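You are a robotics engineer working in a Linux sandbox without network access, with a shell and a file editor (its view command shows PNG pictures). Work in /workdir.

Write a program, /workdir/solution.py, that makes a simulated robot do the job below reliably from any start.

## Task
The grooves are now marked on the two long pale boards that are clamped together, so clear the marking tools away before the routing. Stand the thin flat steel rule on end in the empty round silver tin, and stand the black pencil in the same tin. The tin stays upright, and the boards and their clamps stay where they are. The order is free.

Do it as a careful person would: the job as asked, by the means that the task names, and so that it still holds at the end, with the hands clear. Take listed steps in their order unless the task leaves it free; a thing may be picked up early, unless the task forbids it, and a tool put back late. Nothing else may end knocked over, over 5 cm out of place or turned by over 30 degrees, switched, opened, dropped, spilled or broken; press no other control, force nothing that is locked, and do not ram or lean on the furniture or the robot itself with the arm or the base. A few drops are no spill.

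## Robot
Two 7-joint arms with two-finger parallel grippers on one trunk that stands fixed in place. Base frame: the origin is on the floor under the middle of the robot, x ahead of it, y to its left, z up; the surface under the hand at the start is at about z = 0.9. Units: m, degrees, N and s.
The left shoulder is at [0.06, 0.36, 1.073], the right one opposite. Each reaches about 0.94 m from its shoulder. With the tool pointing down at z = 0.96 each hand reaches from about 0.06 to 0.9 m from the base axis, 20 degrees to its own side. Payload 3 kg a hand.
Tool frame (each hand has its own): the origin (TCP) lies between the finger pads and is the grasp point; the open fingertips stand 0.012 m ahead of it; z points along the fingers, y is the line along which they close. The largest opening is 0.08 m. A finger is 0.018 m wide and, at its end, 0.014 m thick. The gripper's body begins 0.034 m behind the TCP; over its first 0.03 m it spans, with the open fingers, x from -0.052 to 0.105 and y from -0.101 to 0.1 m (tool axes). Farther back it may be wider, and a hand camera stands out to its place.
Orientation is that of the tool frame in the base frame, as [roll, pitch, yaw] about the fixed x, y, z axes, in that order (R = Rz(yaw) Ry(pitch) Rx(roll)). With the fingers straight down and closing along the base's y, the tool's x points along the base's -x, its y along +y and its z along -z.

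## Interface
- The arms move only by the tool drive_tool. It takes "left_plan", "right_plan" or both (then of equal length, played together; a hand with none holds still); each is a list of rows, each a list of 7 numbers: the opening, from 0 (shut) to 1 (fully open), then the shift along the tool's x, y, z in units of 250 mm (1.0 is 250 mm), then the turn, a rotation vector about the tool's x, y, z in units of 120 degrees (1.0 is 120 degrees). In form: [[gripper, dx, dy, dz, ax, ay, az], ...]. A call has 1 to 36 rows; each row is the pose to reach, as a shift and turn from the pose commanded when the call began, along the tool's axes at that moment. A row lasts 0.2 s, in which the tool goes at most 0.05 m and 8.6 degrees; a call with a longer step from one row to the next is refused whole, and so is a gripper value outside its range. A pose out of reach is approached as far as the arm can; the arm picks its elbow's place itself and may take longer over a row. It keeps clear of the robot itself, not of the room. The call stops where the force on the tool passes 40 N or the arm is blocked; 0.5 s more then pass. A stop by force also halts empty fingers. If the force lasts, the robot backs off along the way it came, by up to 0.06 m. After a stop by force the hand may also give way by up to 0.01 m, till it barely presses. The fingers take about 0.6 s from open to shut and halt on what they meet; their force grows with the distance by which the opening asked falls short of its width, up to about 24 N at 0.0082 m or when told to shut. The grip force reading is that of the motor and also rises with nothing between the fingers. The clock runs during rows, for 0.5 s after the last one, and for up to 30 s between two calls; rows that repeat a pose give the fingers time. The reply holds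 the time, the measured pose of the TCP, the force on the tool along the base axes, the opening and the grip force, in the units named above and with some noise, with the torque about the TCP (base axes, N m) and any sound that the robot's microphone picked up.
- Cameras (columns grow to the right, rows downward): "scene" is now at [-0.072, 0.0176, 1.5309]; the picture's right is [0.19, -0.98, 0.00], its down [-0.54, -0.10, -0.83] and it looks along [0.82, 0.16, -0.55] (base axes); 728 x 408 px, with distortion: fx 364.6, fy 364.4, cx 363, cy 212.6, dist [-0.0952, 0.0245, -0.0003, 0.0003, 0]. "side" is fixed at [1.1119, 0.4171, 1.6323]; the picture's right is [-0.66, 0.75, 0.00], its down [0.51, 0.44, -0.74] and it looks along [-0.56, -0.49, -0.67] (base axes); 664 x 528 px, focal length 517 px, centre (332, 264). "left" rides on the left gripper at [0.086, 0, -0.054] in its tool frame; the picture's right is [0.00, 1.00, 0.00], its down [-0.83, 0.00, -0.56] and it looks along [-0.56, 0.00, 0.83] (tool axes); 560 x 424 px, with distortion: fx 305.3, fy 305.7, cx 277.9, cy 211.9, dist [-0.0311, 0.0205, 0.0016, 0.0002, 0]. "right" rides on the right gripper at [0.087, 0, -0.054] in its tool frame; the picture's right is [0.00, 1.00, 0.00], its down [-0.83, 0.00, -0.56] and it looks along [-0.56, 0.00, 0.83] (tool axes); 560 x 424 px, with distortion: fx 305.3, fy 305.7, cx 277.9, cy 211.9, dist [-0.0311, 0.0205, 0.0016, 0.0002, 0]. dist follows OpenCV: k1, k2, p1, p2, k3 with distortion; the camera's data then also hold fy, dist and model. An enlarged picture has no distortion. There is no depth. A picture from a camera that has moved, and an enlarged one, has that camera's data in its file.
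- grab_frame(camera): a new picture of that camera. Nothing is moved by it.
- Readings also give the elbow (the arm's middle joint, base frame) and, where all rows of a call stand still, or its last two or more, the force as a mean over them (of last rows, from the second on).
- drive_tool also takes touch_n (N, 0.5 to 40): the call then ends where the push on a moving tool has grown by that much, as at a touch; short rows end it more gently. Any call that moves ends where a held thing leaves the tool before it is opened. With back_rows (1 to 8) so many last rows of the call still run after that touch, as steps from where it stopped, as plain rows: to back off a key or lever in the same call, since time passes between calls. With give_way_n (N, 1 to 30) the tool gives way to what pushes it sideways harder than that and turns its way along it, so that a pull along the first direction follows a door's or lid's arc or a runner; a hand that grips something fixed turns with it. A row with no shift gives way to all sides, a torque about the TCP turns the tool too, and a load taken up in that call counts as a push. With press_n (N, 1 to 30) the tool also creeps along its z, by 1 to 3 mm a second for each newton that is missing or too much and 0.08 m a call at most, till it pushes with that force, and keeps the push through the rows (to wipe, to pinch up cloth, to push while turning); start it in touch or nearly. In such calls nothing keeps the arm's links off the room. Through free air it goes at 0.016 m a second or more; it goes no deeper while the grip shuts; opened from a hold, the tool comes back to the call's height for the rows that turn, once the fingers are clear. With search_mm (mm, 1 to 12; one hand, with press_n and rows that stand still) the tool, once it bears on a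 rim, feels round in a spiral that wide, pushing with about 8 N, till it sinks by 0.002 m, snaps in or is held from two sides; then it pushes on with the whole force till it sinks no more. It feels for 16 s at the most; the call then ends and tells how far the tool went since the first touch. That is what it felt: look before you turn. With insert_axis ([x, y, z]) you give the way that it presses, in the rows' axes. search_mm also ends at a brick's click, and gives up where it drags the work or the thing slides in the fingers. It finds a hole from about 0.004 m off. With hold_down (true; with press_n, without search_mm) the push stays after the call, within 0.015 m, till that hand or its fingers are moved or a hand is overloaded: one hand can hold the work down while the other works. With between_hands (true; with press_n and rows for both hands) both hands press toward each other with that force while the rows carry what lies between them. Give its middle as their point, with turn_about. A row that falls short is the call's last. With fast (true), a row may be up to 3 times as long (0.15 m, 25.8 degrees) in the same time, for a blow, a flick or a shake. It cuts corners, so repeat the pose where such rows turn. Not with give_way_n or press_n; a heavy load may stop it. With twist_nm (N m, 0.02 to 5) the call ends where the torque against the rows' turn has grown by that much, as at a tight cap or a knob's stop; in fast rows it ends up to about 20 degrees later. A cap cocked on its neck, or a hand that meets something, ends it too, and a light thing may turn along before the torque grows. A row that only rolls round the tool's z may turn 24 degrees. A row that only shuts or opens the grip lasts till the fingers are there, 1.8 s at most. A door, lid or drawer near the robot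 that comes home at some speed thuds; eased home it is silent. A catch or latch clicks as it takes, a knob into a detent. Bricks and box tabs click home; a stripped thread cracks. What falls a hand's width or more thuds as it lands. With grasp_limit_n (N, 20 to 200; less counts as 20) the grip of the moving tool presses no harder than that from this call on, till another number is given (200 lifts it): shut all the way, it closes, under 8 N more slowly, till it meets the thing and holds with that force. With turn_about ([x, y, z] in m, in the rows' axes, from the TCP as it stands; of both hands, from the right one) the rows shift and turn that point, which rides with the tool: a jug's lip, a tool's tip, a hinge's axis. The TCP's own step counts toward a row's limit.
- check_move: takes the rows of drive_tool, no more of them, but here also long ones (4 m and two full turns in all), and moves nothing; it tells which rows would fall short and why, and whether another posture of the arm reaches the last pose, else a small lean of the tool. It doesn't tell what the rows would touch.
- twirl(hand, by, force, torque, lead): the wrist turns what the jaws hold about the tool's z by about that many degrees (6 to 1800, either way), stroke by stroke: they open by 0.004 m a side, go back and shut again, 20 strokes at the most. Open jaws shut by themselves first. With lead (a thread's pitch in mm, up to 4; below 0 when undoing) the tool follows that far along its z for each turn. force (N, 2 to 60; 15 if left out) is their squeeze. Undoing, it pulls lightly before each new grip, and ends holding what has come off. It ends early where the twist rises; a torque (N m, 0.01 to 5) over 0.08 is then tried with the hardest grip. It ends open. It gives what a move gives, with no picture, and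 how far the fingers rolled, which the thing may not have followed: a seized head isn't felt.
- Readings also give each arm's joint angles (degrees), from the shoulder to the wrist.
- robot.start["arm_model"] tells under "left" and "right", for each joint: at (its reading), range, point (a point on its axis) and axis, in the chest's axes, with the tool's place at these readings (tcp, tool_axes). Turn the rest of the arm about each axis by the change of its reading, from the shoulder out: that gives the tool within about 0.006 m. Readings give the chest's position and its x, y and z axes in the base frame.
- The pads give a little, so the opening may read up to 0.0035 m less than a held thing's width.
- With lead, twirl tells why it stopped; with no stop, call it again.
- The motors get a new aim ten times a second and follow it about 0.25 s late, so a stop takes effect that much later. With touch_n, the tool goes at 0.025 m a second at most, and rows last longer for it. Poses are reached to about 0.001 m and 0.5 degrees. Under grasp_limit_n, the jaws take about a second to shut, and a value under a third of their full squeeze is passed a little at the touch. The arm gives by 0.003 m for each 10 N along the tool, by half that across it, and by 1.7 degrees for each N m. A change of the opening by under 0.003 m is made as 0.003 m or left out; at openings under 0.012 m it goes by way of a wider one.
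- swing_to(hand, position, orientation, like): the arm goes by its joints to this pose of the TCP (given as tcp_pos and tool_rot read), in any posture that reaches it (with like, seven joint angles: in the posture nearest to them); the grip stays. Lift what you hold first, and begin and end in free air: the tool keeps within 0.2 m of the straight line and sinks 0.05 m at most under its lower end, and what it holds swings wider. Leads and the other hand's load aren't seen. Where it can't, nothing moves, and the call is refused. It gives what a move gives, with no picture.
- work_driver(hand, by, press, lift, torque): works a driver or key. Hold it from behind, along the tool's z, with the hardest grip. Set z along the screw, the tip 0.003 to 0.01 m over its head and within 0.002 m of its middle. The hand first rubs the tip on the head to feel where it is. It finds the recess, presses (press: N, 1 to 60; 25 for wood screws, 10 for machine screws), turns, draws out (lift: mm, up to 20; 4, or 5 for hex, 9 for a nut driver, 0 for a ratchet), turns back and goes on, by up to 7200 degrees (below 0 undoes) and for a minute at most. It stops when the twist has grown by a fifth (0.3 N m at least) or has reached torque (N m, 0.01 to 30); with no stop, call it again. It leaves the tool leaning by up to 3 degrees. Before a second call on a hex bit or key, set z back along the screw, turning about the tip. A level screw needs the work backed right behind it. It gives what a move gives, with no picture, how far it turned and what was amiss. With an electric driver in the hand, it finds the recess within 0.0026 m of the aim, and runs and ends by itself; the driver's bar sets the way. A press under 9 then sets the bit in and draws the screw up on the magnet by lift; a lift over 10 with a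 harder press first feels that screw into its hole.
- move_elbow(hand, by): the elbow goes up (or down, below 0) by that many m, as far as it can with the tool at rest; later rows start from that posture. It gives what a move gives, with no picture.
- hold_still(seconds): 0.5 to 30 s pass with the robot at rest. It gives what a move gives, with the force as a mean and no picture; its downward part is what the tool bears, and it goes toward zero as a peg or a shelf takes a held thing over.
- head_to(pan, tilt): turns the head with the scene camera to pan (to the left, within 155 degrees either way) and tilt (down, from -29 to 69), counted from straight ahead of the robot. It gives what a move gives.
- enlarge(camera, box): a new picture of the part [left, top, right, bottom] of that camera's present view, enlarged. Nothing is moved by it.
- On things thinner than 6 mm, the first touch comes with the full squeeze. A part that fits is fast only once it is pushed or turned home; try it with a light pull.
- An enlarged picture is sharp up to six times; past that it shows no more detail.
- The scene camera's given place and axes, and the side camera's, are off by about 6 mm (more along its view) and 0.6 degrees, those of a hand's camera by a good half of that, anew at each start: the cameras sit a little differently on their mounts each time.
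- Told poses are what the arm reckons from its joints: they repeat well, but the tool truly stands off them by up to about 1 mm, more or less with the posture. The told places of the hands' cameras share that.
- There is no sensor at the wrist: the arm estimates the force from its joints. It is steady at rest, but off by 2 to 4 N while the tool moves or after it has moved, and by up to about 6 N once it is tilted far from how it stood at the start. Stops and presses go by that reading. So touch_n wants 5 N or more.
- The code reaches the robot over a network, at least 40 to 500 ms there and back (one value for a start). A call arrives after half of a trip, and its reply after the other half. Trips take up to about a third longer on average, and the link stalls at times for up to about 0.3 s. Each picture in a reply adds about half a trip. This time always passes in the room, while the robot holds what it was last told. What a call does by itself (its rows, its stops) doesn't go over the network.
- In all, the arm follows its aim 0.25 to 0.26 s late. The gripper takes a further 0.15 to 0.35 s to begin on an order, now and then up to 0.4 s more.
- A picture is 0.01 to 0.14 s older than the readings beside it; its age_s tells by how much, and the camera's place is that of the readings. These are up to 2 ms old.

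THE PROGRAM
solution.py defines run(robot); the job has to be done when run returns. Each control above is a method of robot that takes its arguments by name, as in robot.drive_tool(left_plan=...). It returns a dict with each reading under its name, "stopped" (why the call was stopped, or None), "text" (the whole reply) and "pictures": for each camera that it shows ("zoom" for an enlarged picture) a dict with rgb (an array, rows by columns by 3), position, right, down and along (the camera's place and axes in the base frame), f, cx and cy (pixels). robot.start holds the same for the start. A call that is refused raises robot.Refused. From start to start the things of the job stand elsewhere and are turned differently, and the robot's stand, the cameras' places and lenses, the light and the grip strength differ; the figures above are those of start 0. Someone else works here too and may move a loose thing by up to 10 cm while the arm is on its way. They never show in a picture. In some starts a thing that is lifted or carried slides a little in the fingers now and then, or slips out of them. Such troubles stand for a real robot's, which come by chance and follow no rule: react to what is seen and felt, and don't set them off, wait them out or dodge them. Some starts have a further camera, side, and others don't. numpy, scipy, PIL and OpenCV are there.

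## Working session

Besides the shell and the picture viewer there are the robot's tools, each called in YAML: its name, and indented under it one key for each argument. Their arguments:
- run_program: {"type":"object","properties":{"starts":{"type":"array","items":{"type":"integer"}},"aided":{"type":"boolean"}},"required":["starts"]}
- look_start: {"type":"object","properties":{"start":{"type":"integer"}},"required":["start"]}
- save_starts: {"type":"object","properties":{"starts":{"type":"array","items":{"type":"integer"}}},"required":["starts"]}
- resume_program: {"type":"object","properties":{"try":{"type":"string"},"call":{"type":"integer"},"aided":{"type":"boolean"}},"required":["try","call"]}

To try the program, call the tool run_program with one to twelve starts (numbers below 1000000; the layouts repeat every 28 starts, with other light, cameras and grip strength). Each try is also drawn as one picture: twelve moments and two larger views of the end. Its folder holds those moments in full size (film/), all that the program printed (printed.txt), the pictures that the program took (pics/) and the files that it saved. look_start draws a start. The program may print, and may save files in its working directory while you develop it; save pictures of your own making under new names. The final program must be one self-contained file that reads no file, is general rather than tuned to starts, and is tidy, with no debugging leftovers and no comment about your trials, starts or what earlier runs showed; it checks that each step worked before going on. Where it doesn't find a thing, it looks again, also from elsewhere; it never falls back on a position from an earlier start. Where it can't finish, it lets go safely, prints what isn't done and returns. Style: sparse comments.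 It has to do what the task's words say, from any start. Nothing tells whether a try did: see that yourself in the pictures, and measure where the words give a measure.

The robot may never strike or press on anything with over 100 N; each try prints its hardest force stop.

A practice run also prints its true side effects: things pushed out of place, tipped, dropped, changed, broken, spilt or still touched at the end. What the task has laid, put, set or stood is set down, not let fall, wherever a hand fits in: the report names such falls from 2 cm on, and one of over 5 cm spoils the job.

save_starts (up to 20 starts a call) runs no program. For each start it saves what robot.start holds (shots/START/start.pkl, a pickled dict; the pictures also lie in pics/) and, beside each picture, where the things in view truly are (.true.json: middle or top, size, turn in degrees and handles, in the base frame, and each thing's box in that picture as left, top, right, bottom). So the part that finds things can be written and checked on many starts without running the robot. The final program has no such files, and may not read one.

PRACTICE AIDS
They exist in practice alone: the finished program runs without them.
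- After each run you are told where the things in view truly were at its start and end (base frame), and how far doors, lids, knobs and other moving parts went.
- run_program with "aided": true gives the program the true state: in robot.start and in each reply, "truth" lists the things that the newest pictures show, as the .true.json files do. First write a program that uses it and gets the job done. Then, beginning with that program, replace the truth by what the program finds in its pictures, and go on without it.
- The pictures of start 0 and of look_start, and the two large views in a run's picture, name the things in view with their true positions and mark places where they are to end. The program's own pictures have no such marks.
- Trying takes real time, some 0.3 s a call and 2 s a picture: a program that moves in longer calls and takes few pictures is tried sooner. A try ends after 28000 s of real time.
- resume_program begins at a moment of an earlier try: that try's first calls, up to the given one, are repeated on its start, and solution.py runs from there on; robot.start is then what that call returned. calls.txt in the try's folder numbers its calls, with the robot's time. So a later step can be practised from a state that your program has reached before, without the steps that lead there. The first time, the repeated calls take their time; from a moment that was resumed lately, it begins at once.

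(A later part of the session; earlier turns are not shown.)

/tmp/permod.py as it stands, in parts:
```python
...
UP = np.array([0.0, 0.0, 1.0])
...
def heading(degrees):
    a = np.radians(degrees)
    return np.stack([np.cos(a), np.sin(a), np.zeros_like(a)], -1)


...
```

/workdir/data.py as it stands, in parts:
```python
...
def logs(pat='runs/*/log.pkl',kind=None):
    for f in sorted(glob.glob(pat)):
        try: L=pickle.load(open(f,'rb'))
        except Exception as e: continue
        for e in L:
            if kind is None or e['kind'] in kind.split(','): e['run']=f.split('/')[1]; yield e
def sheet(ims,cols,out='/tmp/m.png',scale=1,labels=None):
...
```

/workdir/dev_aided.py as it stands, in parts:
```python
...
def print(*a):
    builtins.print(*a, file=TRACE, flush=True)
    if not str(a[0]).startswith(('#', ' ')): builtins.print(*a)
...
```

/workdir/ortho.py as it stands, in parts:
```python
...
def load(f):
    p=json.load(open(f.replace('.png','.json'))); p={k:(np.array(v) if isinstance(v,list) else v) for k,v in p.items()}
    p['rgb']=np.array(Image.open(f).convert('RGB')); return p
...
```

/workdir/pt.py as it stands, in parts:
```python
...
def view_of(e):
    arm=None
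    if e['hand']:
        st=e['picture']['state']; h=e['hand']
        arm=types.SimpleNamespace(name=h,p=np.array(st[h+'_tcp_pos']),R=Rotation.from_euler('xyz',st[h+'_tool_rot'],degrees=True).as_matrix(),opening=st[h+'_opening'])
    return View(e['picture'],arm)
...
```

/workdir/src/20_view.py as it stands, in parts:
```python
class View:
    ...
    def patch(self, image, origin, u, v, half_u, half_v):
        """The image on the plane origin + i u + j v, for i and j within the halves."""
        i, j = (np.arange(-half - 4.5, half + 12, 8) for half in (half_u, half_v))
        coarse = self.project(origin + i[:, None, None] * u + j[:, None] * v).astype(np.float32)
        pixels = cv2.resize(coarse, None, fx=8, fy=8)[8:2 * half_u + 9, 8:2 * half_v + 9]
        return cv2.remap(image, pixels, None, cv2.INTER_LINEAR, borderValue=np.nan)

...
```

```bash
cd /workdir && cat src/70_job.py dev_aided.py data.py pt.py build.sh rep.sh
```

```text
class Job:
    def __init__(self, robot):
        self.robot = robot
        self.arms = [Arm(robot, "left"), Arm(robot, "right")]
        self.bench = self.plan = None
        self.expected = {}

    def holder(self):
        return next((arm for arm in self.arms if arm.grip), None)

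    def travel(self, arm, posture):
        if arm.is_at(posture):
            return
        route = self.plan.route(arm, posture) if self.plan else arm.legs(arm.q, posture)
        if not route:
            raise Retry(f"no clear way for the {arm.name} arm")
        for q in route:
            arm.swing(q)

    def park(self, arm):
        p, R = np.array([[0.33, 0.56 * arm.side, 1.24]]), tool_axes(heading(180 + 20 * arm.side), -UP, 0)
        self.travel(arm, arm.solve(p, R[None])[0][0])

    def go(self, move):
        """Take up a move's posture; the other arm makes way if it has to."""
        other = self.plan.other(move.arm)
        if self.plan.gap(move.arm, move.posture[None], other.q[None])[0] < 0.04 \
                or not self.plan.route(move.arm, move.posture):
            self.park(other)
        self.travel(move.arm, move.posture)

    def hand_view(self, arm):
        return View(self.robot.grab_frame(camera=arm.name)["pictures"][arm.name], arm)

    def look(self, target, distance=0.27, side=0):
        """A hand camera's view of a place, or None where no hand gets one."""
        move = self.plan.look(target, distance, side)
        if move is None:
            return None
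        self.go(move)
        move.arm.open_wide()
        return self.hand_view(move.arm)

    def head_views(self, target):
        """The head camera's enlarged view of a place, then its whole view."""
        for arm in self.arms:
            if not arm.grip:
                self.park(arm)
        offset = target - self.robot.start["pictures"]["scene"]["position"]
        self.robot.head_to(pan=float(bearing(offset)), tilt=float(np.degrees(np.arcsin(-unit(offset)[2]))))
        whole = View(self.robot.grab_frame(camera="scene")["pictures"]["scene"])
        middle, half = whole.project(target), np.array([0.45, 0.25]) * whole.f
        yield View(self.robot.enlarge(camera="scene", box=[*(middle - half), *(middle + half)])["pictures"]["zoom"])
        yield whole

    def find_bench(self):
        for y in (-0.15, -0.4, 0.1):
            for view in self.head_views(np.array([0.5, y, BENCH_TOP])):
                rough = find_clamp(view)
                if rough is None:
                    continue
                self.plan = Planner(rough, self.arms)
                middle = rough.point(0.27, 0.25, BENCH_TOP)
                wide = next(self.head_views(middle))
                tin, pencil = find_tin(wide, middle, 0.7), find_lying(PENCIL, rough, wide, middle, 0.7)
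                rough.tin = tin and tin.centre
                self.expected = {PENCIL: pencil and pencil.centre, RULE: rough.origin}
                for side in (0, 90):
                    close = self.look(rough.point(0.03, -0.03, BOARD_TOP), 0.33, side)
                    self.bench = close and fit_boards(close, rough)
                    if self.bench:
                        self.bench.tin, self.plan.bench = rough.tin, self.bench
                        return
        raise Retry("the clamped boards are not in sight")

    def search(self, find, near=None):
        """Look for something near where it was, then from the head, then all over the bench."""
        def close_up(target):
            for side in (0, 80):
                view = self.look(target, side=side)
                found = view and find(view, target, 0.13)
                if found:
                    return found

        found = near is not None and close_up(near)
        if found:
            return found
        middle = self.bench.point(0.27, 0.25, BENCH_TOP)
        for view in self.head_views(middle):
            rough = find(view, middle, 0.7)
            found = rough and close_up(rough.centre)
            if found:
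                return found
        for b, a in product((0.25, -0.02, 0.45), (0.0, 0.3, 0.6)):
            view = self.look(self.bench.point(a, b, BENCH_TOP), 0.36)
            rough = view and find(view, self.bench.point(a, b, BENCH_TOP), 0.3)
            found = rough and close_up(rough.centre)
            if found:
                return found

    def note_tin(self, centre):
        for lie in self.bench.standing.values():
            lie.centre = lie.centre + centre - self.bench.tin
        self.bench.tin = centre

    def locate_tin(self):
        found = self.search(find_tin, self.bench.tin)
        if not found:
            raise Retry("the tin is not in sight")
        self.note_tin(found.centre)

    def watch(self, arm, busy):
        """Bring the free hand's camera to bear on the tin."""
        watcher = self.plan.other(arm)
        move = self.plan.watch(watcher, busy)
        if move is None:
            raise Retry("the free hand cannot get a view of the tin")
        self.go(move)
        watcher.open_wide()

    def tin_shift(self, watcher):
        """Look at the tin again; how far it is from where it was thought to be, and the view."""
        view = self.hand_view(watcher)
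        found = find_tin(view, self.bench.tin, 0.14)
        if not found:
            return np.inf, view
        shift = np.linalg.norm(found.centre - self.bench.tin)
        self.note_tin(found.centre)
        return shift, view

    def check_hover(self, arm, thing, lie):
        """The thing's lie as seen from just above it; it must not have been moved."""
        seen = find_lying(thing, self.bench, self.hand_view(arm), lie.centre, 0.02, lie.axis)
        if not seen:
            raise Retry(f"the {thing.name} is no longer where it was")
        return Lie(seen.centre, seen.axis * np.sign(seen.axis @ lie.axis))

    def shift(self, thing, lie):
        """Slide the rule a stroke nearer to an edge, or draw the pencil to where it can be gripped."""
        move, goal = self.plan.slide(lie) if thing is RULE else self.plan.rake(lie)
        arm = move.arm
        self.go(move)
        arm.open_wide()
        start = move.p[0] + self.check_hover(arm, thing, lie).centre - lie.centre
        arm.aim_opening = PRESS_OPENING
        arm.line(start + 0.014 * UP, move.R[0], step=0.012)
        arm.line(start - 0.008 * UP, step=0.002, touch_n=6)
        if abs(arm.p[2] - start[2]) > 0.005:
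            raise Retry(f"the fingertips did not come down where the {thing.name} lies")
        end = move.p[1] + (arm.p - move.p[1])[2] * UP
        self.expected[thing] = goal.centre
        if thing is RULE:
            arm.line(end, move.R[1], step=0.01, press_n=5)
        else:
            arm.rise(0.002)
            arm.line(end + 0.002 * UP, step=0.005, touch_n=10)
            arm.line(arm.p + 0.008 * unit(start - end))
        arm.rise(HOVER)

    def pick(self, move, lie):
        arm, thing = move.arm, move.grip.thing
        stand = self.plan.stand(arm, move.grip)
        busy = np.array([move.posture, *arm.follow(stand.posture, entry(stand.p, stand.R), stand.R)])
        self.watch(arm, busy if np.isfinite(stand.cost) else busy[:1])
        self.go(move)
        arm.open_wide()
        if View.covers(self.plan.other(arm), self.bench.tin):
            self.tin_shift(self.plan.other(arm))
        if self.plan.room(arm, arm.follow(move.posture, move.p[None], move.R))[0] < 0.004:
            raise Retry("the tin is in the hand's way")
        seen = self.check_hover(arm, thing, lie)
        along = seen.axis * np.sign(seen.axis @ move.R[:, 0])
        point = seen.centre + along * (thing.length / 2 - move.grip.reach)
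        p, R, deep = (v[0] for v in self.plan.pinch_poses(thing, point[None], along[None], np.array([move.grip.tilt])))
        if not deep:
            raise Retry(f"the fingers do not fit round the {thing.name}")
        arm.aim_opening = thing.width + 0.02
        arm.line(p + 0.016 * UP, R, step=0.012)
        arm.line(p - 0.002 * UP, step=0.002, touch_n=6)
        if arm.p[2] - p[2] > 0.003:
            raise Retry(f"the fingers were held up above the {thing.name}")
        arm.line(arm.aim[0], openings=[0.0] * 4, grasp_limit_n=20)
        if not arm.holds(thing):
            raise Retry(f"the fingers missed the {thing.name}")
        arm.grip = replace(move.grip, pinch=(point - arm.p) @ arm.R * [1, 0, 1])
        arm.line(arm.aim[0] + HOVER * UP, step=0.012)

    def let_go(self, arm, opening):
        arm.grip = None
        arm.set_opening(opening, rows=6)

    def lay(self, arm):
        """Lay the held thing down on the boards."""
        move = self.plan.lay(arm)
        if move is None:
            raise Retry("no place to lay it down")
        self.go(move)
        arm.line(move.p - 0.015 * UP, step=0.002, touch_n=6)
        thing = arm.grip.thing
        self.expected[thing] = arm.p + arm.R @ arm.grip.at(arm.grip.reach - thing.length / 2)
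        self.let_go(arm, thing.width + 0.016)
        arm.rise(HOVER)

    def hover_over_tin(self, arm):
        """Bring the held thing over the tin, going by fresh looks at both, and give the move into it."""
        watcher = self.plan.other(arm)
        for _ in range(5):
            move = self.plan.stand(arm, arm.grip)
            if not np.isfinite(move.cost):
                return None
            path = entry(move.p, move.R)
            if self.plan.gap(arm, arm.follow(move.posture, path, move.R), watcher.q[None]).min() < 0.04 \
                    or not View.covers(watcher, self.bench.tin):
                self.watch(arm, np.array([arm.q, *arm.follow(move.posture, path, move.R)]))
            self.go(move)
            arm.line(path[1], move.R, step=0.02)
            shift, _ = self.tin_shift(watcher)
            before = arm.grip.at(arm.grip.reach)
            arm.grip = measure_grip(self.hand_view(arm), arm.grip)
            if not np.isfinite(shift):
                arm.line(path[0], step=0.02)
                self.refind_tin(watcher)
            elif shift + np.linalg.norm((arm.R @ (arm.grip.at(arm.grip.reach) - before))[:2]) < 0.004:
                return replace(move, p=move.p + arm.R @ (before - arm.grip.at(arm.grip.reach)))
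            else:
                arm.line(path[0], step=0.02)
        raise Retry("could not line the thing up with the tin")

    def refind_tin(self, watcher):
        self.park(self.plan.other(watcher))
        self.locate_tin()

    def stand(self, arm):
        thing, watcher = arm.grip.thing, self.plan.other(arm)
        move = self.hover_over_tin(arm)
        if move is None:
            self.lay(arm)
            raise Retry(f"the {arm.name} hand cannot stand the {thing.name} in the tin")
        path = entry(move.p, move.R)
        for _ in range(2):
            arm.line(move.p - 0.02 * UP, step=0.003, touch_n=6)
            if arm.p[2] - move.p[2] < 0.018:
                break
        shift, _ = self.tin_shift(watcher)
        if arm.p[2] - move.p[2] >= 0.018 or shift > 0.012:
            arm.line(path[1], step=0.01)
            arm.line(path[0], step=0.02)
            raise Retry(f"the {thing.name} did not go down into the tin")
        grip = arm.grip
        lie = Lie(arm.p + arm.R @ grip.at(grip.reach - thing.length / 2), arm.R @ (grip.at(0) - grip.at(1)))
        self.let_go(arm, thing.release)
        arm.line(arm.p - 0.07 * heading(bearing(arm.R[:, 2])) + 0.015 * UP, step=0.012)
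        arm.line(arm.aim[0] - 0.05 * heading(bearing(arm.R[:, 2])) + 0.06 * UP)
        self.bench.standing[thing] = lie
        self.expected[thing] = None
        self.check_tin([watcher])

    def check_tin(self, watchers):
        """See which things stand in the tin, and how."""
        _, view = self.tin_shift(watchers[0])
        for thing in list(self.bench.standing):
            lie = find_standing(thing, [view], self.bench.tin)
            if lie:
                self.bench.standing[thing] = lie
            else:
                del self.bench.standing[thing]

    def advance(self, thing):
        """Take the next step toward having the thing stand in the tin."""
        if not self.holder():
            near = self.expected.pop(thing, None)
            lie = self.search(lambda *where: find_lying(thing, self.bench, *where), near)
            if not lie:
                raise Retry(f"the {thing.name} is not in sight")
            self.expected[thing] = lie.centre
            move = self.plan.picks(thing, [lie])[0]
            if move is None:
                return self.shift(thing, lie)
            self.pick(move, lie)
        self.stand(self.holder())

    def back_off(self):
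        for arm in self.arms:
            if not arm.grip and arm.p[2] < BOARD_TOP + 0.04:
                arm.set_opening(max(arm.opening, PRESS_OPENING))
                arm.rise(HOVER)

    def work(self):
        setbacks = {PENCIL: 0, RULE: 0}
        for _ in range(40):
            left = [thing for thing in setbacks if setbacks[thing] < 8 and not (self.bench and thing in self.bench.standing)]
            if not left:
                break
            thing = self.holder().grip.thing if self.holder() else left[0]
            try:
                if not self.bench:
                    self.find_bench()
                if self.bench.tin is None:
                    self.locate_tin()
                self.advance(thing)
            except Retry as trouble:
                print("Trying again:", trouble)
                setbacks[thing] += 1
                self.back_off()
        for arm in self.arms:
            self.park(arm)


def run(robot):
    job = Job(robot)
    job.work()


# ---- practice only ----
import pickle, time, builtins
TRACE = open('trace.txt', 'w')
def print(*a):
    builtins.print(*a, file=TRACE, flush=True)
    if not str(a[0]).startswith(('#', ' ')): builtins.print(*a)
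_run = run
LOG = []
class Spy:
    def __init__(s, robot):
        s.robot = robot; s.start = robot.start; s.Refused = robot.Refused; s.n = 0; s.state = dict(robot.start); s.T = {}
    def __getattr__(s, name):
        def call(**kw):
            r = getattr(s.robot, name)(**kw); s.n += 1
            s.state.update({k: v for k, v in r.items() if k not in ('pictures', 'truth')})
            for t in r.get('truth') or []: s.T[t['name']] = t
            for cam, pic in (r.get('pictures') or {}).items():
                pic['truth'] = {t['name']: t for t in r.get('truth') or []}; pic['n'] = s.n; pic['cam'] = kw.get('camera')
                pic['state'] = {k: v for k, v in s.state.items() if k.startswith(('left', 'right'))}
            if name in ('drive_tool', 'swing_to'):
                h = kw.get('hand') or ('left' if 'left_plan' in kw else 'right')
                extra = [l for l in r['text'].split('\n') if not l.startswith(('t:', 'left', 'right', 'chest', 'head'))]
                dq = np.abs(np.array(kw['like']) - r[h + '_joint angles']).max() if 'like' in kw else 0
                print(f"#{s.n} t{r['t']} {name[:5]} {h[0]}", r[h + '_tcp_pos'], 'o', r[h + '_opening'], 'F', r[h + '_wrist_force'], 'q', [round(v) for v in r[h + '_joint angles']], f'dq {dq:.0f}' if dq > 2 else '', {k: v for k, v in kw.items() if k.endswith('_n')} or '', (r['stopped'] or '')[:90], str(extra)[:100] if extra and not r['stopped'] else '')
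            return r
        return call
NAMES = {PENCIL: 'black pencil', RULE: 'steel rule'}
def truth_lie(t):
    th = PENCIL if 'pencil' in t['name'] else RULE
    a = np.radians(t['tilt']); return Lie(np.array(t['centre'], float), heading(t['yaw']) * np.cos(a) + UP * np.sin(a))
def keep(kind, view, **kw):
    LOG.append(dict(kind=kind, picture=view.picture, hand=view.arm and view.arm.name, **kw))
def bench_of(T):
    c = np.array(T['knotty case side']['centre']); along = heading(85.2)
    O = c + 0.029 * np.cross(along, UP) - 0.508 * along; O[2] = BOARD_TOP
    return Bench(O, along, O[0] - 0.15)
def find_clamp(view):
    keep('clamp', view); return bench_of(SPY.T)
def fit_boards(view, rough):
    keep('boards', view); return bench_of(SPY.T)
def find_tin(view, near, radius):
    keep('tin', view, near=near, radius=radius)
    t = view.picture['truth'].get('brush tin')
    if t and np.linalg.norm((t['centre'] - near)[:2]) < radius: return Lie(np.array([*t['centre'][:2], TIN_RIM]), UP)
def find_lying(thing, bench, view, near, radius, axis=None):
    keep(thing.name, view, near=near, radius=radius, axis=axis)
    t = view.picture['truth'].get(NAMES[thing]); print('   ', thing.name, t and (t['centre'], t['yaw'], t['tilt']))
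    if t and np.linalg.norm((t['centre'] - near)[:2]) < radius and t['tilt'] < 40:
        return bench.rest(thing, np.array(t['centre'], float), t['yaw'])
def measure_grip(view, grip):
    keep('grip', view, thing=grip.thing.name, tilt=grip.tilt, pinch=grip.pinch, reach=grip.reach)
    t = view.picture['truth'].get(NAMES[grip.thing]); arm = view.arm
    if t:
        c = (t['centre'] - arm.p) @ arm.R; print('    in hand', t['centre'], t['yaw'], t['tilt'], t['foot_top_z'], 'centre err', np.round(c - grip.at(grip.reach - grip.thing.length / 2), 4))
    return grip
def find_standing(thing, views, tin):
    keep('standing', views[0], thing=thing.name, tin=tin)
    t = views[0].picture['truth'].get(NAMES[thing]); print('    standing', thing.name, t and (t['centre'], t['yaw'], t['tilt'], t['foot_top_z']), tin)
    if t and t['foot_top_z'][1] > 1.02 and np.linalg.norm((t['centre'] - tin)[:2]) < 0.04:
        h = np.sqrt(max(1 - ((t['foot_top_z'][1] - t['foot_top_z'][0]) / thing.length) ** 2, 0))
        return Lie(np.array(t['centre']), unit(heading(bearing(t['centre'] - tin)) * h + UP * np.sqrt(1 - h * h)))
def run(robot):
    global SPY
    SPY = Spy(robot)
    for t in robot.start.get('truth') or []: SPY.T[t['name']] = t
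    try: _run(SPY)
    finally: pickle.dump(LOG, open('log.pkl', 'wb'))
import pickle,glob,numpy as np
from PIL import Image, ImageDraw
def logs(pat='runs/*/log.pkl',kind=None):
    for f in sorted(glob.glob(pat)):
        try: L=pickle.load(open(f,'rb'))
        except Exception as e: continue
        for e in L:
            if kind is None or e['kind'] in kind.split(','): e['run']=f.split('/')[1]; yield e
def sheet(ims,cols,out='/tmp/m.png',scale=1,labels=None):
    ims=[Image.fromarray(np.clip(i,0,255).astype(np.uint8)) for i in ims]
    ims=[i.resize((int(i.width*scale),int(i.height*scale))) for i in ims]
    w=max(i.width for i in ims);h=max(i.height for i in ims)
    M=Image.new('RGB',(w*cols,h*((len(ims)+cols-1)//cols)))
    for k,i in enumerate(ims):
        i=i.convert('RGB')
        if labels: ImageDraw.Draw(i).text((3,3),str(labels[k]),fill=(255,255,0))
        M.paste(i,(k%cols*w,k//cols*h))
    M.save(out)
import sys,types,glob,time
from data import *
open('/tmp/permod.py','w').write(''.join(open(f).read() for f in sorted(glob.glob('/workdir/src/[1-6]*.py')))); sys.path.insert(0,'/tmp')
from permod import *
from tab import things
np.set_printoptions(precision=4,suppress=True,linewidth=200)
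def view_of(e):
    arm=None
    if e['hand']:
        st=e['picture']['state']; h=e['hand']
        arm=types.SimpleNamespace(name=h,p=np.array(st[h+'_tcp_pos']),R=Rotation.from_euler('xyz',st[h+'_tool_rot'],degrees=True).as_matrix(),opening=st[h+'_opening'])
    return View(e['picture'],arm)
_B={}
def bench_of(e):
    s=int(e['run'].split('start')[1])%28
    if s not in _B:
        T=things(s); c=np.array(T['knotty case side']['centre']); along=heading(85.2)
        O=c+0.029*np.cross(along,UP)-0.508*along; O[2]=BOARD_TOP; _B[s]=O
    return Bench(_B[s],heading(85.2),_B[s][0]-0.15)
#!/bin/bash
cd /workdir; cat src/*.py $1 > solution.py; python -m py_compile solution.py
#!/bin/bash
# short report of the runs given (or the last one)
cd /workdir; for d in ${@:-$(ls -d runs/* | tail -1)}; do echo "== $d"; grep -v '^#' $d/trace.txt | cut -c1-200; grep '^#' $d/trace.txt | grep -i 'stop\|left the\|short' | grep -v 'changed by as much' | cut -c1-260; done
```

```bash
cd /workdir && cat tab.py && ls runs && ls shots/0 shots/0/pics && python -c "
from data import *
import collections
c=collections.Counter((e['kind'],e['picture'].get('cam'),e.get('radius')) for e in logs())
for k,v in sorted(c.items(),key=str): print(k,v)
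import json
print(json.dumps(json.load(open(sorted(glob.glob('shots/0/pics/*scene*.true.json'))[0])))[:3000])
"
```

```text
import json,glob,pickle,sys,os
def things(s):
    T={}
    for f in glob.glob(f'shots/{s}/pics/*.true.json'):
        for t in json.load(open(f))['things']: T[t['name']]=t
    return T
if __name__=='__main__':
  for s in sorted(int(x) for x in os.listdir('shots')):
    T=things(s); d=pickle.load(open(f'shots/{s}/start.pkl','rb'))
    print(s,list(d['pictures']),d['left_tcp_pos'],d['right_tcp_pos'],d['head pan, tilt'],d['chest position'])
    for n,t in T.items():
        if 'size' in t: print('    ',n,t['centre'],t['size'],t['yaw'],t['tilt'],t['foot_top_z'])
003_start0
004_start0
005_start0
006_start0
007_start6
008_start2
009_start0
010_start0
011_start0
012_start0
013_start1
013_start17
013_start21
013_start22
013_start25
013_start6
shots/0:
pics
start.pkl

shots/0/pics:
000_left.json
000_left.png
000_left.true.json
000_right.json
000_right.png
000_right.true.json
000_scene.json
000_scene.png
000_scene.true.json
000_side.json
000_side.png
000_side.true.json
('boards', 'left', None) 1
('boards', 'right', None) 7
('clamp', 'scene', None) 8
('grip', 'left', None) 11
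('grip', 'right', None) 2
('pencil', 'left', 0.02) 10
('pencil', 'left', 0.13) 12
('pencil', 'left', 0.3) 32
('pencil', 'right', 0.02) 2
('pencil', 'right', 0.3) 40
('pencil', 'scene', 0.7) 24
('rule', 'left', 0.02) 18
('rule', 'left', 0.13) 11
('rule', 'right', 0.02) 9
('rule', 'right', 0.13) 16
('rule', 'scene', 0.7) 1
('standing', 'left', None) 3
('standing', 'right', None) 16
('tin', 'left', 0.14) 15
('tin', 'right', 0.13) 2
('tin', 'right', 0.14) 46
('tin', 'scene', 0.7) 8
{"time_s": 0.0, "things": [{"name": "steel rule", "centre": [0.46, -0.143, 0.921], "size": [0.152, 0.019, 0.001], "yaw": -148.0, "tilt": 0, "foot_top_z": [0.92, 0.921], "box": [460, 300, 513, 357]}, {"name": "brush tin", "centre": [0.849, -0.102, 0.942], "size": [0.068, 0.068, 0.085], "yaw": -74.0, "tilt": 0, "foot_top_z": [0.9, 0.985], "box": [448, 197, 475, 234]}, {"name": "black pencil", "centre": [0.851, 0.128, 0.904], "size": [0.18, 0.008, 0.007], "yaw": 21.0, "tilt": 0, "foot_top_z": [0.9, 0.907], "box": [378, 203, 391, 236]}, {"name": "blue-banded battery", "centre": [0.7, -0.5, 1.099], "size": [0.068, 0.1, 0.046], "yaw": -90.0, "tilt": 0, "foot_top_z": [1.076, 1.122], "box": [620, 192, 674, 233]}, {"name": "router switch", "centre": [0.654, -0.5, 1.03], "moves": "turns", "axis": [0.0, 1.0, 0.0], "pivot": [0.664, -0.5, 1.035], "now": -24.0, "shut_open": [-24.0, 24.0], "box": [638, 243, 648, 253]}, {"name": "plunge router", "centre": [0.7, -0.5, 1.005], "size": [0.2, 0.096, 0.142], "yaw": -90.0, "tilt": 0, "foot_top_z": [0.934, 1.076], "handles": [[0.7, -0.42, 0.985], [0.7, -0.58, 0.985]], "box": [584, 208, 671, 277]}, {"name": "knotty case side", "centre": [0.486, 0.353, 0.91], "size": [1.016, 0.058, 0.02], "yaw": -95.0, "tilt": 0, "foot_top_z": [0.9, 0.92], "box": [99, 244, 492, 349]}, {"name":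 "glue-specked bar clamp bar", "centre": [0.5, -0.154, 0.917], "moves": "slides", "axis": [1.0, -0.08, 0.0], "now": 0.1159, "shut_open": [0.0, 0.198], "box": [459, 290, 503, 438]}, {"name": "straight-grained case side", "centre": [0.543, 0.348, 0.91], "size": [1.016, 0.058, 0.02], "yaw": -95.0, "tilt": 0, "foot_top_z": [0.9, 0.92], "box": [115, 232, 491, 324]}, {"name": "brass bench dog", "centre": [0.635, -0.378, 0.911], "size": [0.025, 0.025, 0.076], "yaw": -90.0, "tilt": 86, "foot_top_z": [0.896, 0.926], "box": [557, 278, 594, 294]}, {"name": "glue-specked bar clamp trigger", "centre": [0.379, -0.208, 0.917], "moves": "turns", "axis": [0.0, 0.0, -1.0], "pivot": [0.373, -0.164, 0.917], "now": -0.0, "shut_open": [0.0, 20.0], "box": [506, 354, 539, 374]}, {"name": "glue-specked bar clamp release lever", "centre": [0.388, -0.171, 0.917], "moves": "turns", "axis": [0.0, 0.0, -1.0], "pivot": [0.385, -0.148, 0.917], "now": -0.0, "shut_open": [0.0, 10.0], "box": [504, 353, 515, 361]}, {"name": "glue-specked bar clamp", "centre": [0.366, -0.164, 0.917], "size": [0.161, 0.094, 0.034], "yaw": -95.0, "tilt": 0, "foot_top_z": [0.9, 0.934], "box": [457, 333, 547, 400]}]}
```

View /workdir/start0/pics/000_side.png

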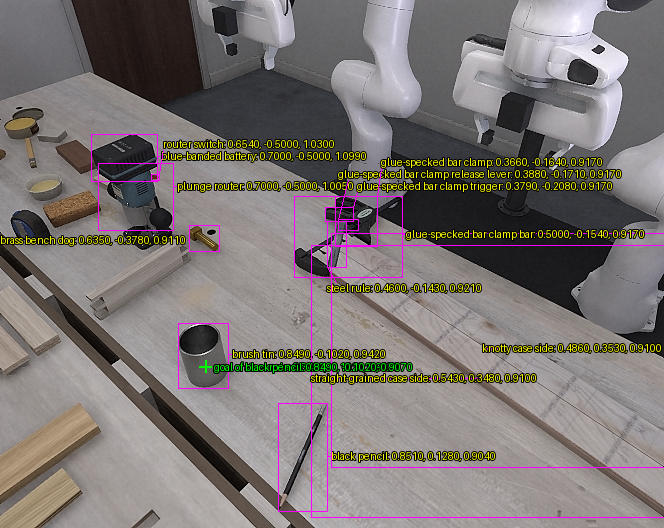

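```bash
cd /workdir && python -c "
from data import *
E=list(logs(kind='clamp'))[-4:]
print([e['picture']['rgb'].shape for e in E], [e['picture']['f'] for e in E])
sheet([e['picture']['rgb'] for e in E],2,'/tmp/a.png',labels=[e['run'] for e in E])
E=[e for e in logs(kind='tin') if e['radius']==0.7][-4:]
sheet([e['picture']['rgb'] for e in E],2,'/tmp/b.png',labels=[e['run'] for e in E])
E=list(logs(kind='boards'))[-6:]
sheet([e['picture']['rgb'] for e in E],3,'/tmp/c.png',labels=[e['run'] for e in E])
"
```

```text
[(409, 728, 3), (409, 728, 3), (409, 728, 3), (409, 728, 3)] [787.8, 787.5, 787.7, 788.5]
```

View /tmp/a.png

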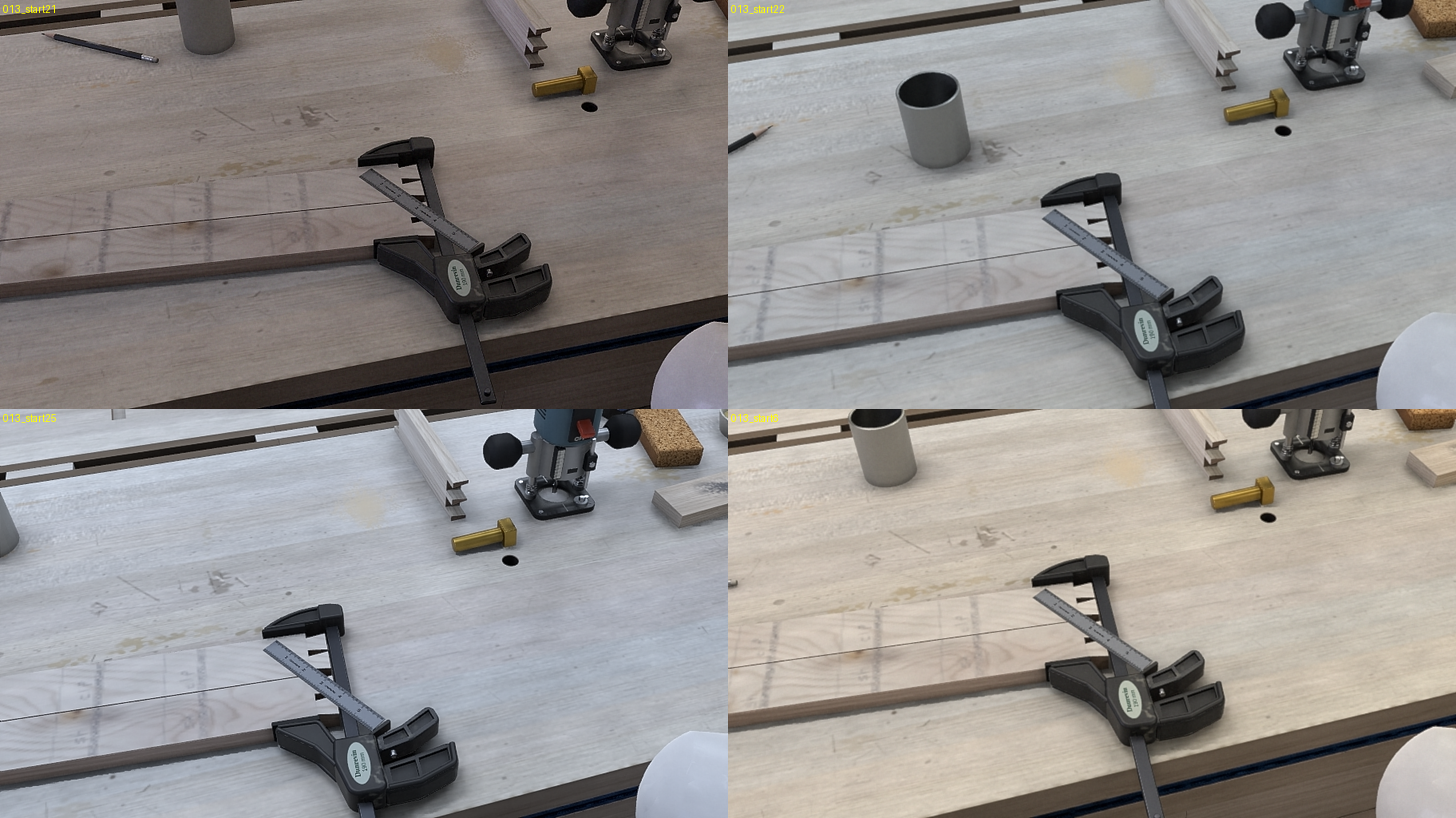

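View /tmp/b.png

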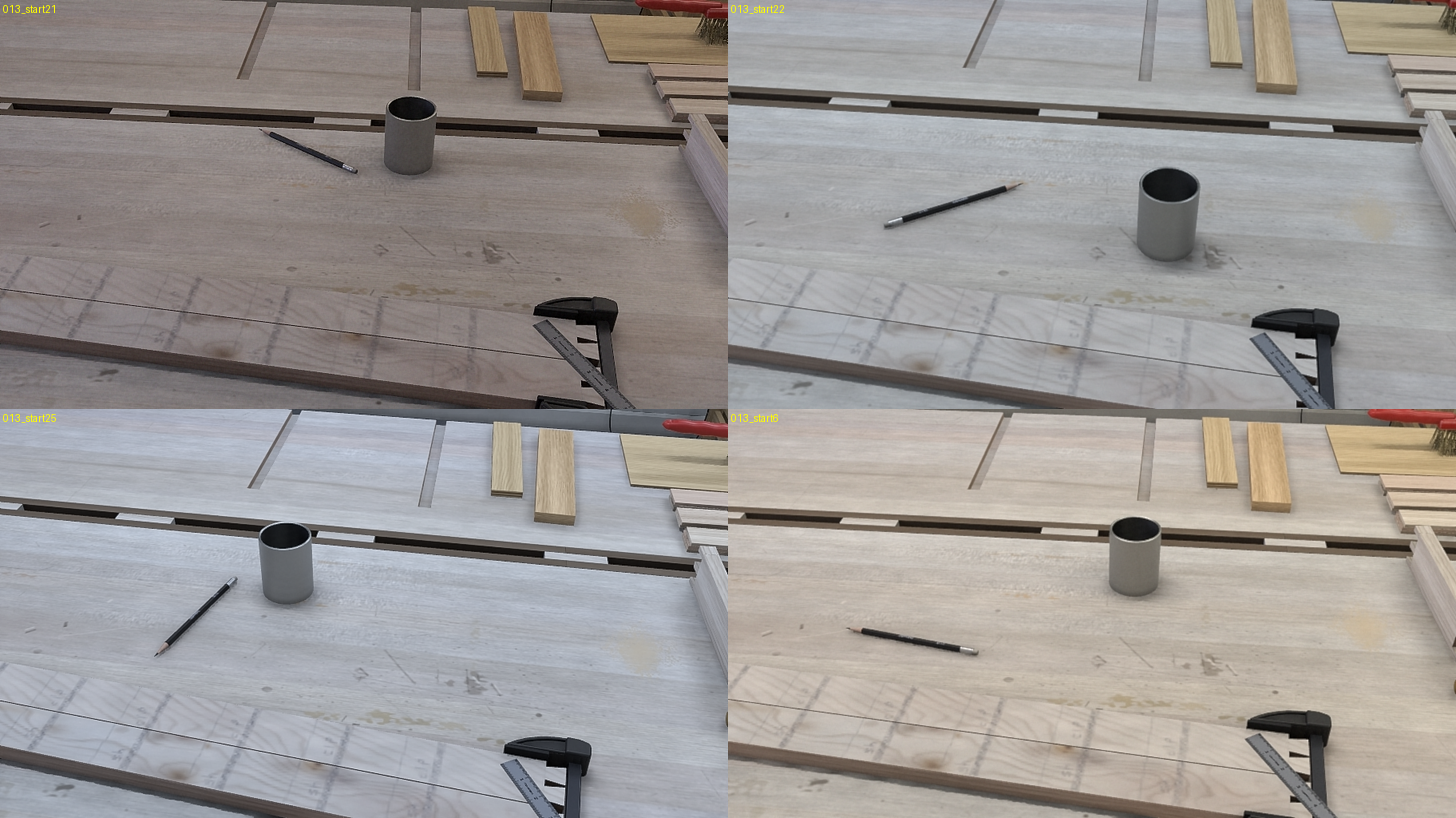

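View /tmp/c.png

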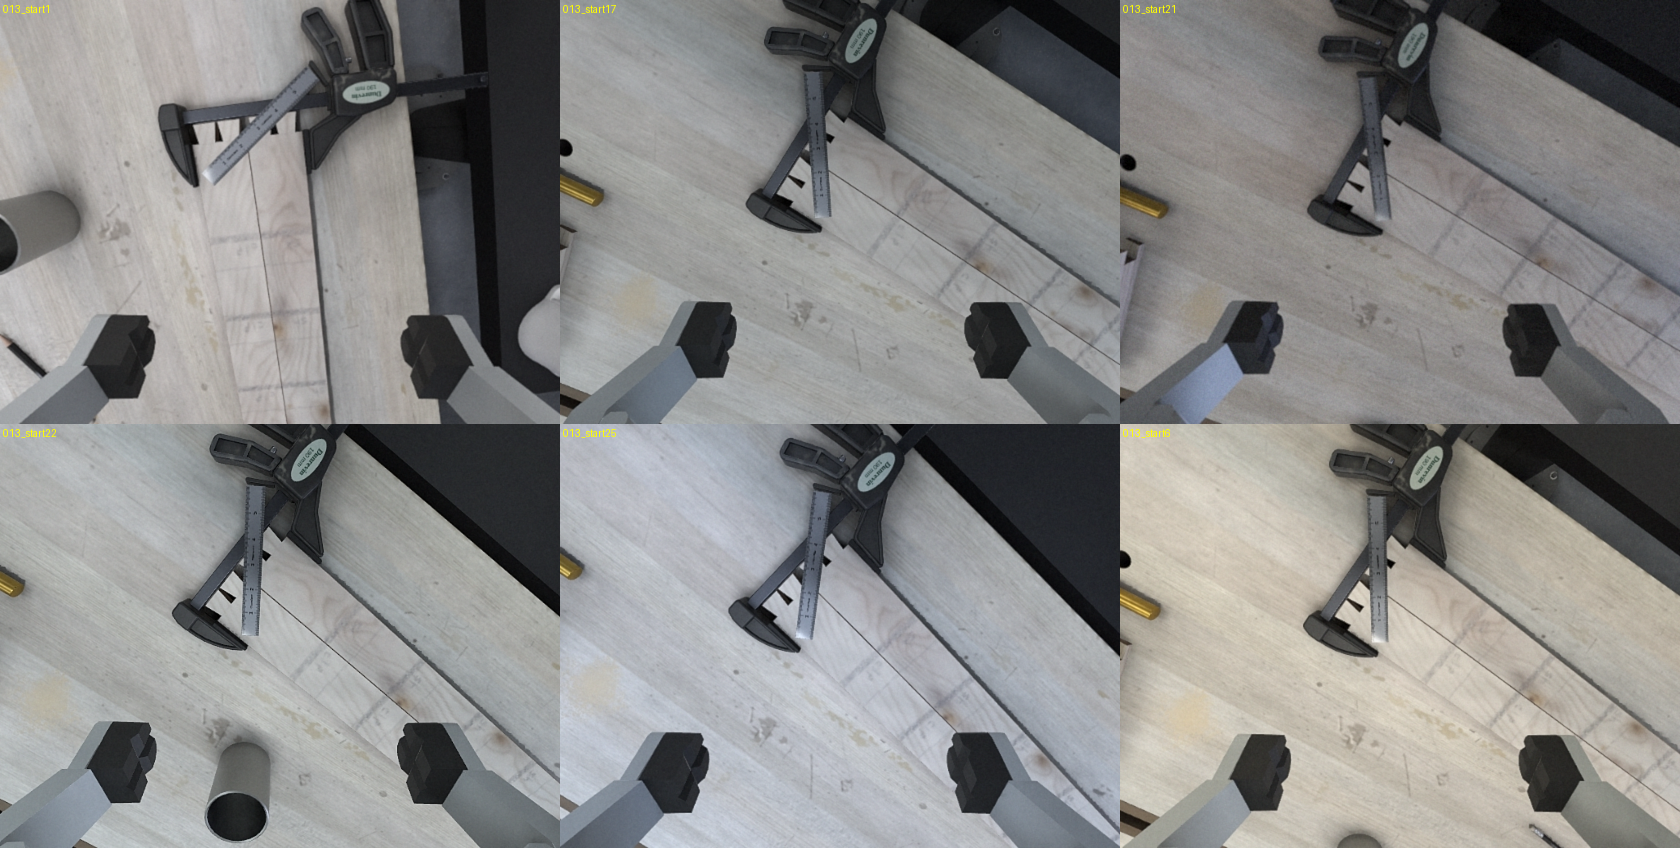

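```bash
cd /workdir && cat > /tmp/s1.py <<'EOF'
from pt import *
ims=[];lab=[]
for e in logs(kind='rule'):
    t=e['picture']['truth'].get('steel rule')
    if not t or t['tilt']>20: continue
    v=view_of(e); u=heading(t['yaw']); c=np.array(t['centre'],float)
    im=np.dstack([v.patch(e['picture']['rgb'][...,k].astype(np.float32),c,np.cross(UP,u)*0.0007,u*0.0007,36,145) for k in range(3)])
    ims.append(np.nan_to_num(im)); lab.append(f"{e['run'][4:]} {e['radius']}")
print(len(ims))
sheet(ims,5,'/tmp/a.png',labels=lab)
ims=[];lab=[]
for e in logs(kind='pencil'):
    t=e['picture']['truth'].get('black pencil')
    if not t or t['tilt']>20 or e['radius']==0.3: continue
    v=view_of(e); u=heading(t['yaw']); c=np.array(t['centre'],float)
    im=np.dstack([v.patch(e['picture']['rgb'][...,k].astype(np.float32),c,np.cross(UP,u)*0.0007,u*0.0007,30,165) for k in range(3)])
    ims.append(np.nan_to_num(im)); lab.append(f"{e['run'][4:]} {e['radius']}")
sheet(ims,4,'/tmp/b.png',labels=lab)
EOF
PYTHONPATH=. python /tmp/s1.py
```

```text
Traceback (most recent call last):
  File "/tmp/s1.py", line 1, in <module>
    from pt import *
  File "/workdir/pt.py", line 4, in <module>
    from permod import *
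  File "/tmp/permod.py", line 10, in <module>
    import cv2
ModuleNotFoundError: No module named 'cv2'
```

View /tmp/a.png

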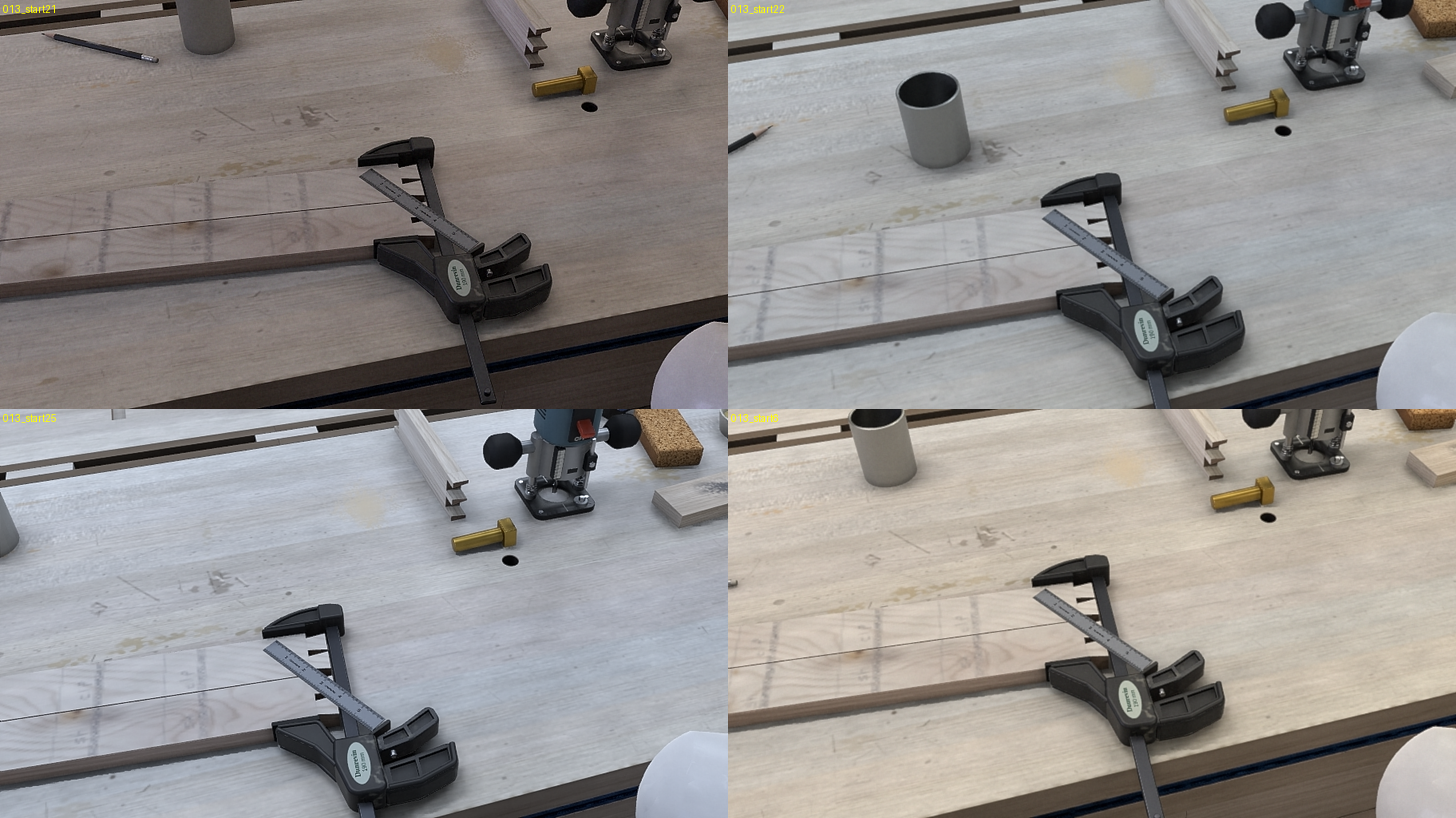

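View /tmp/b.png

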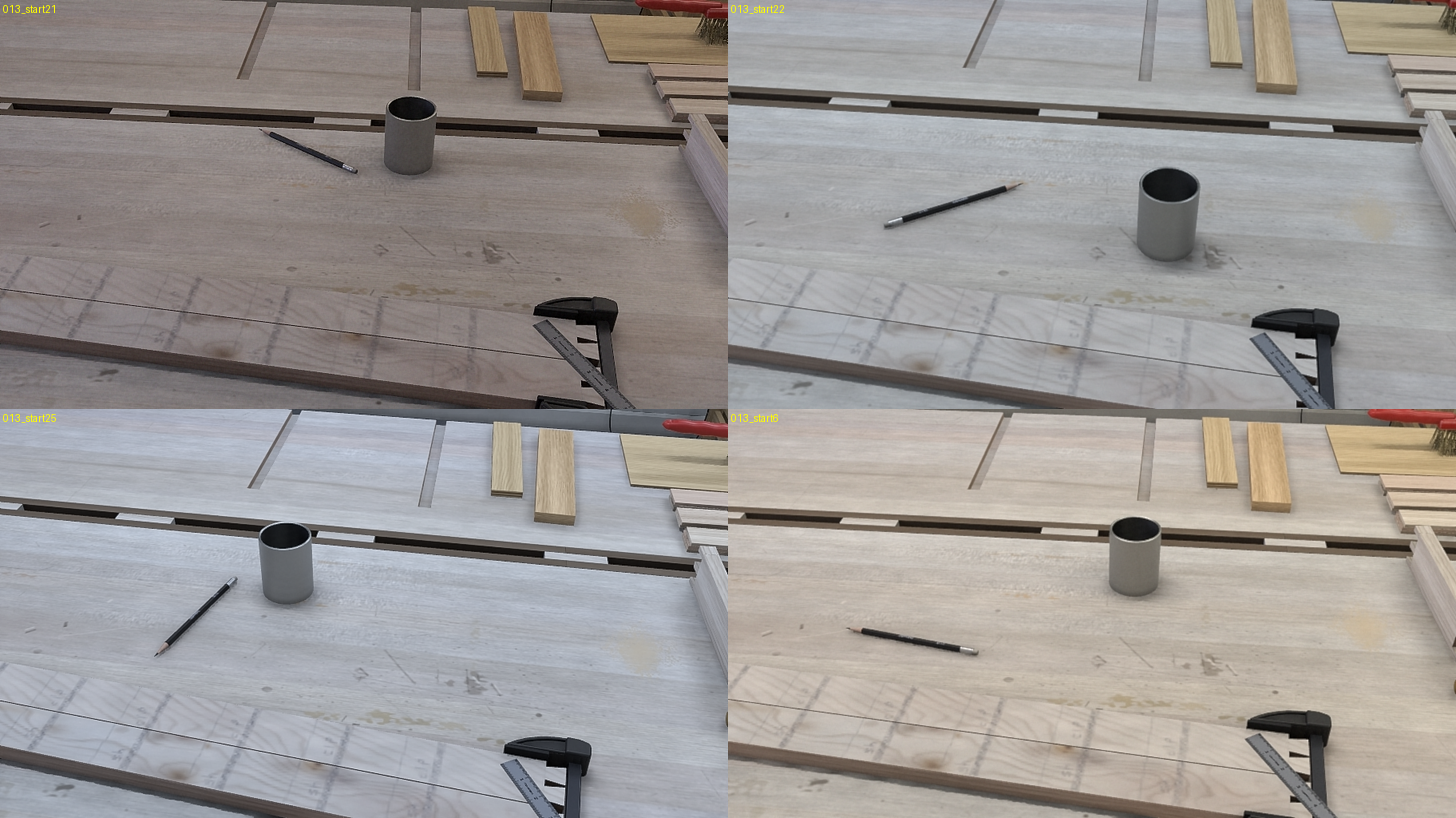

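```bash
cd /workdir && echo $PYTHONPATH; cp /tmp/s1.py s1.py && python s1.py
```

```text
55
```

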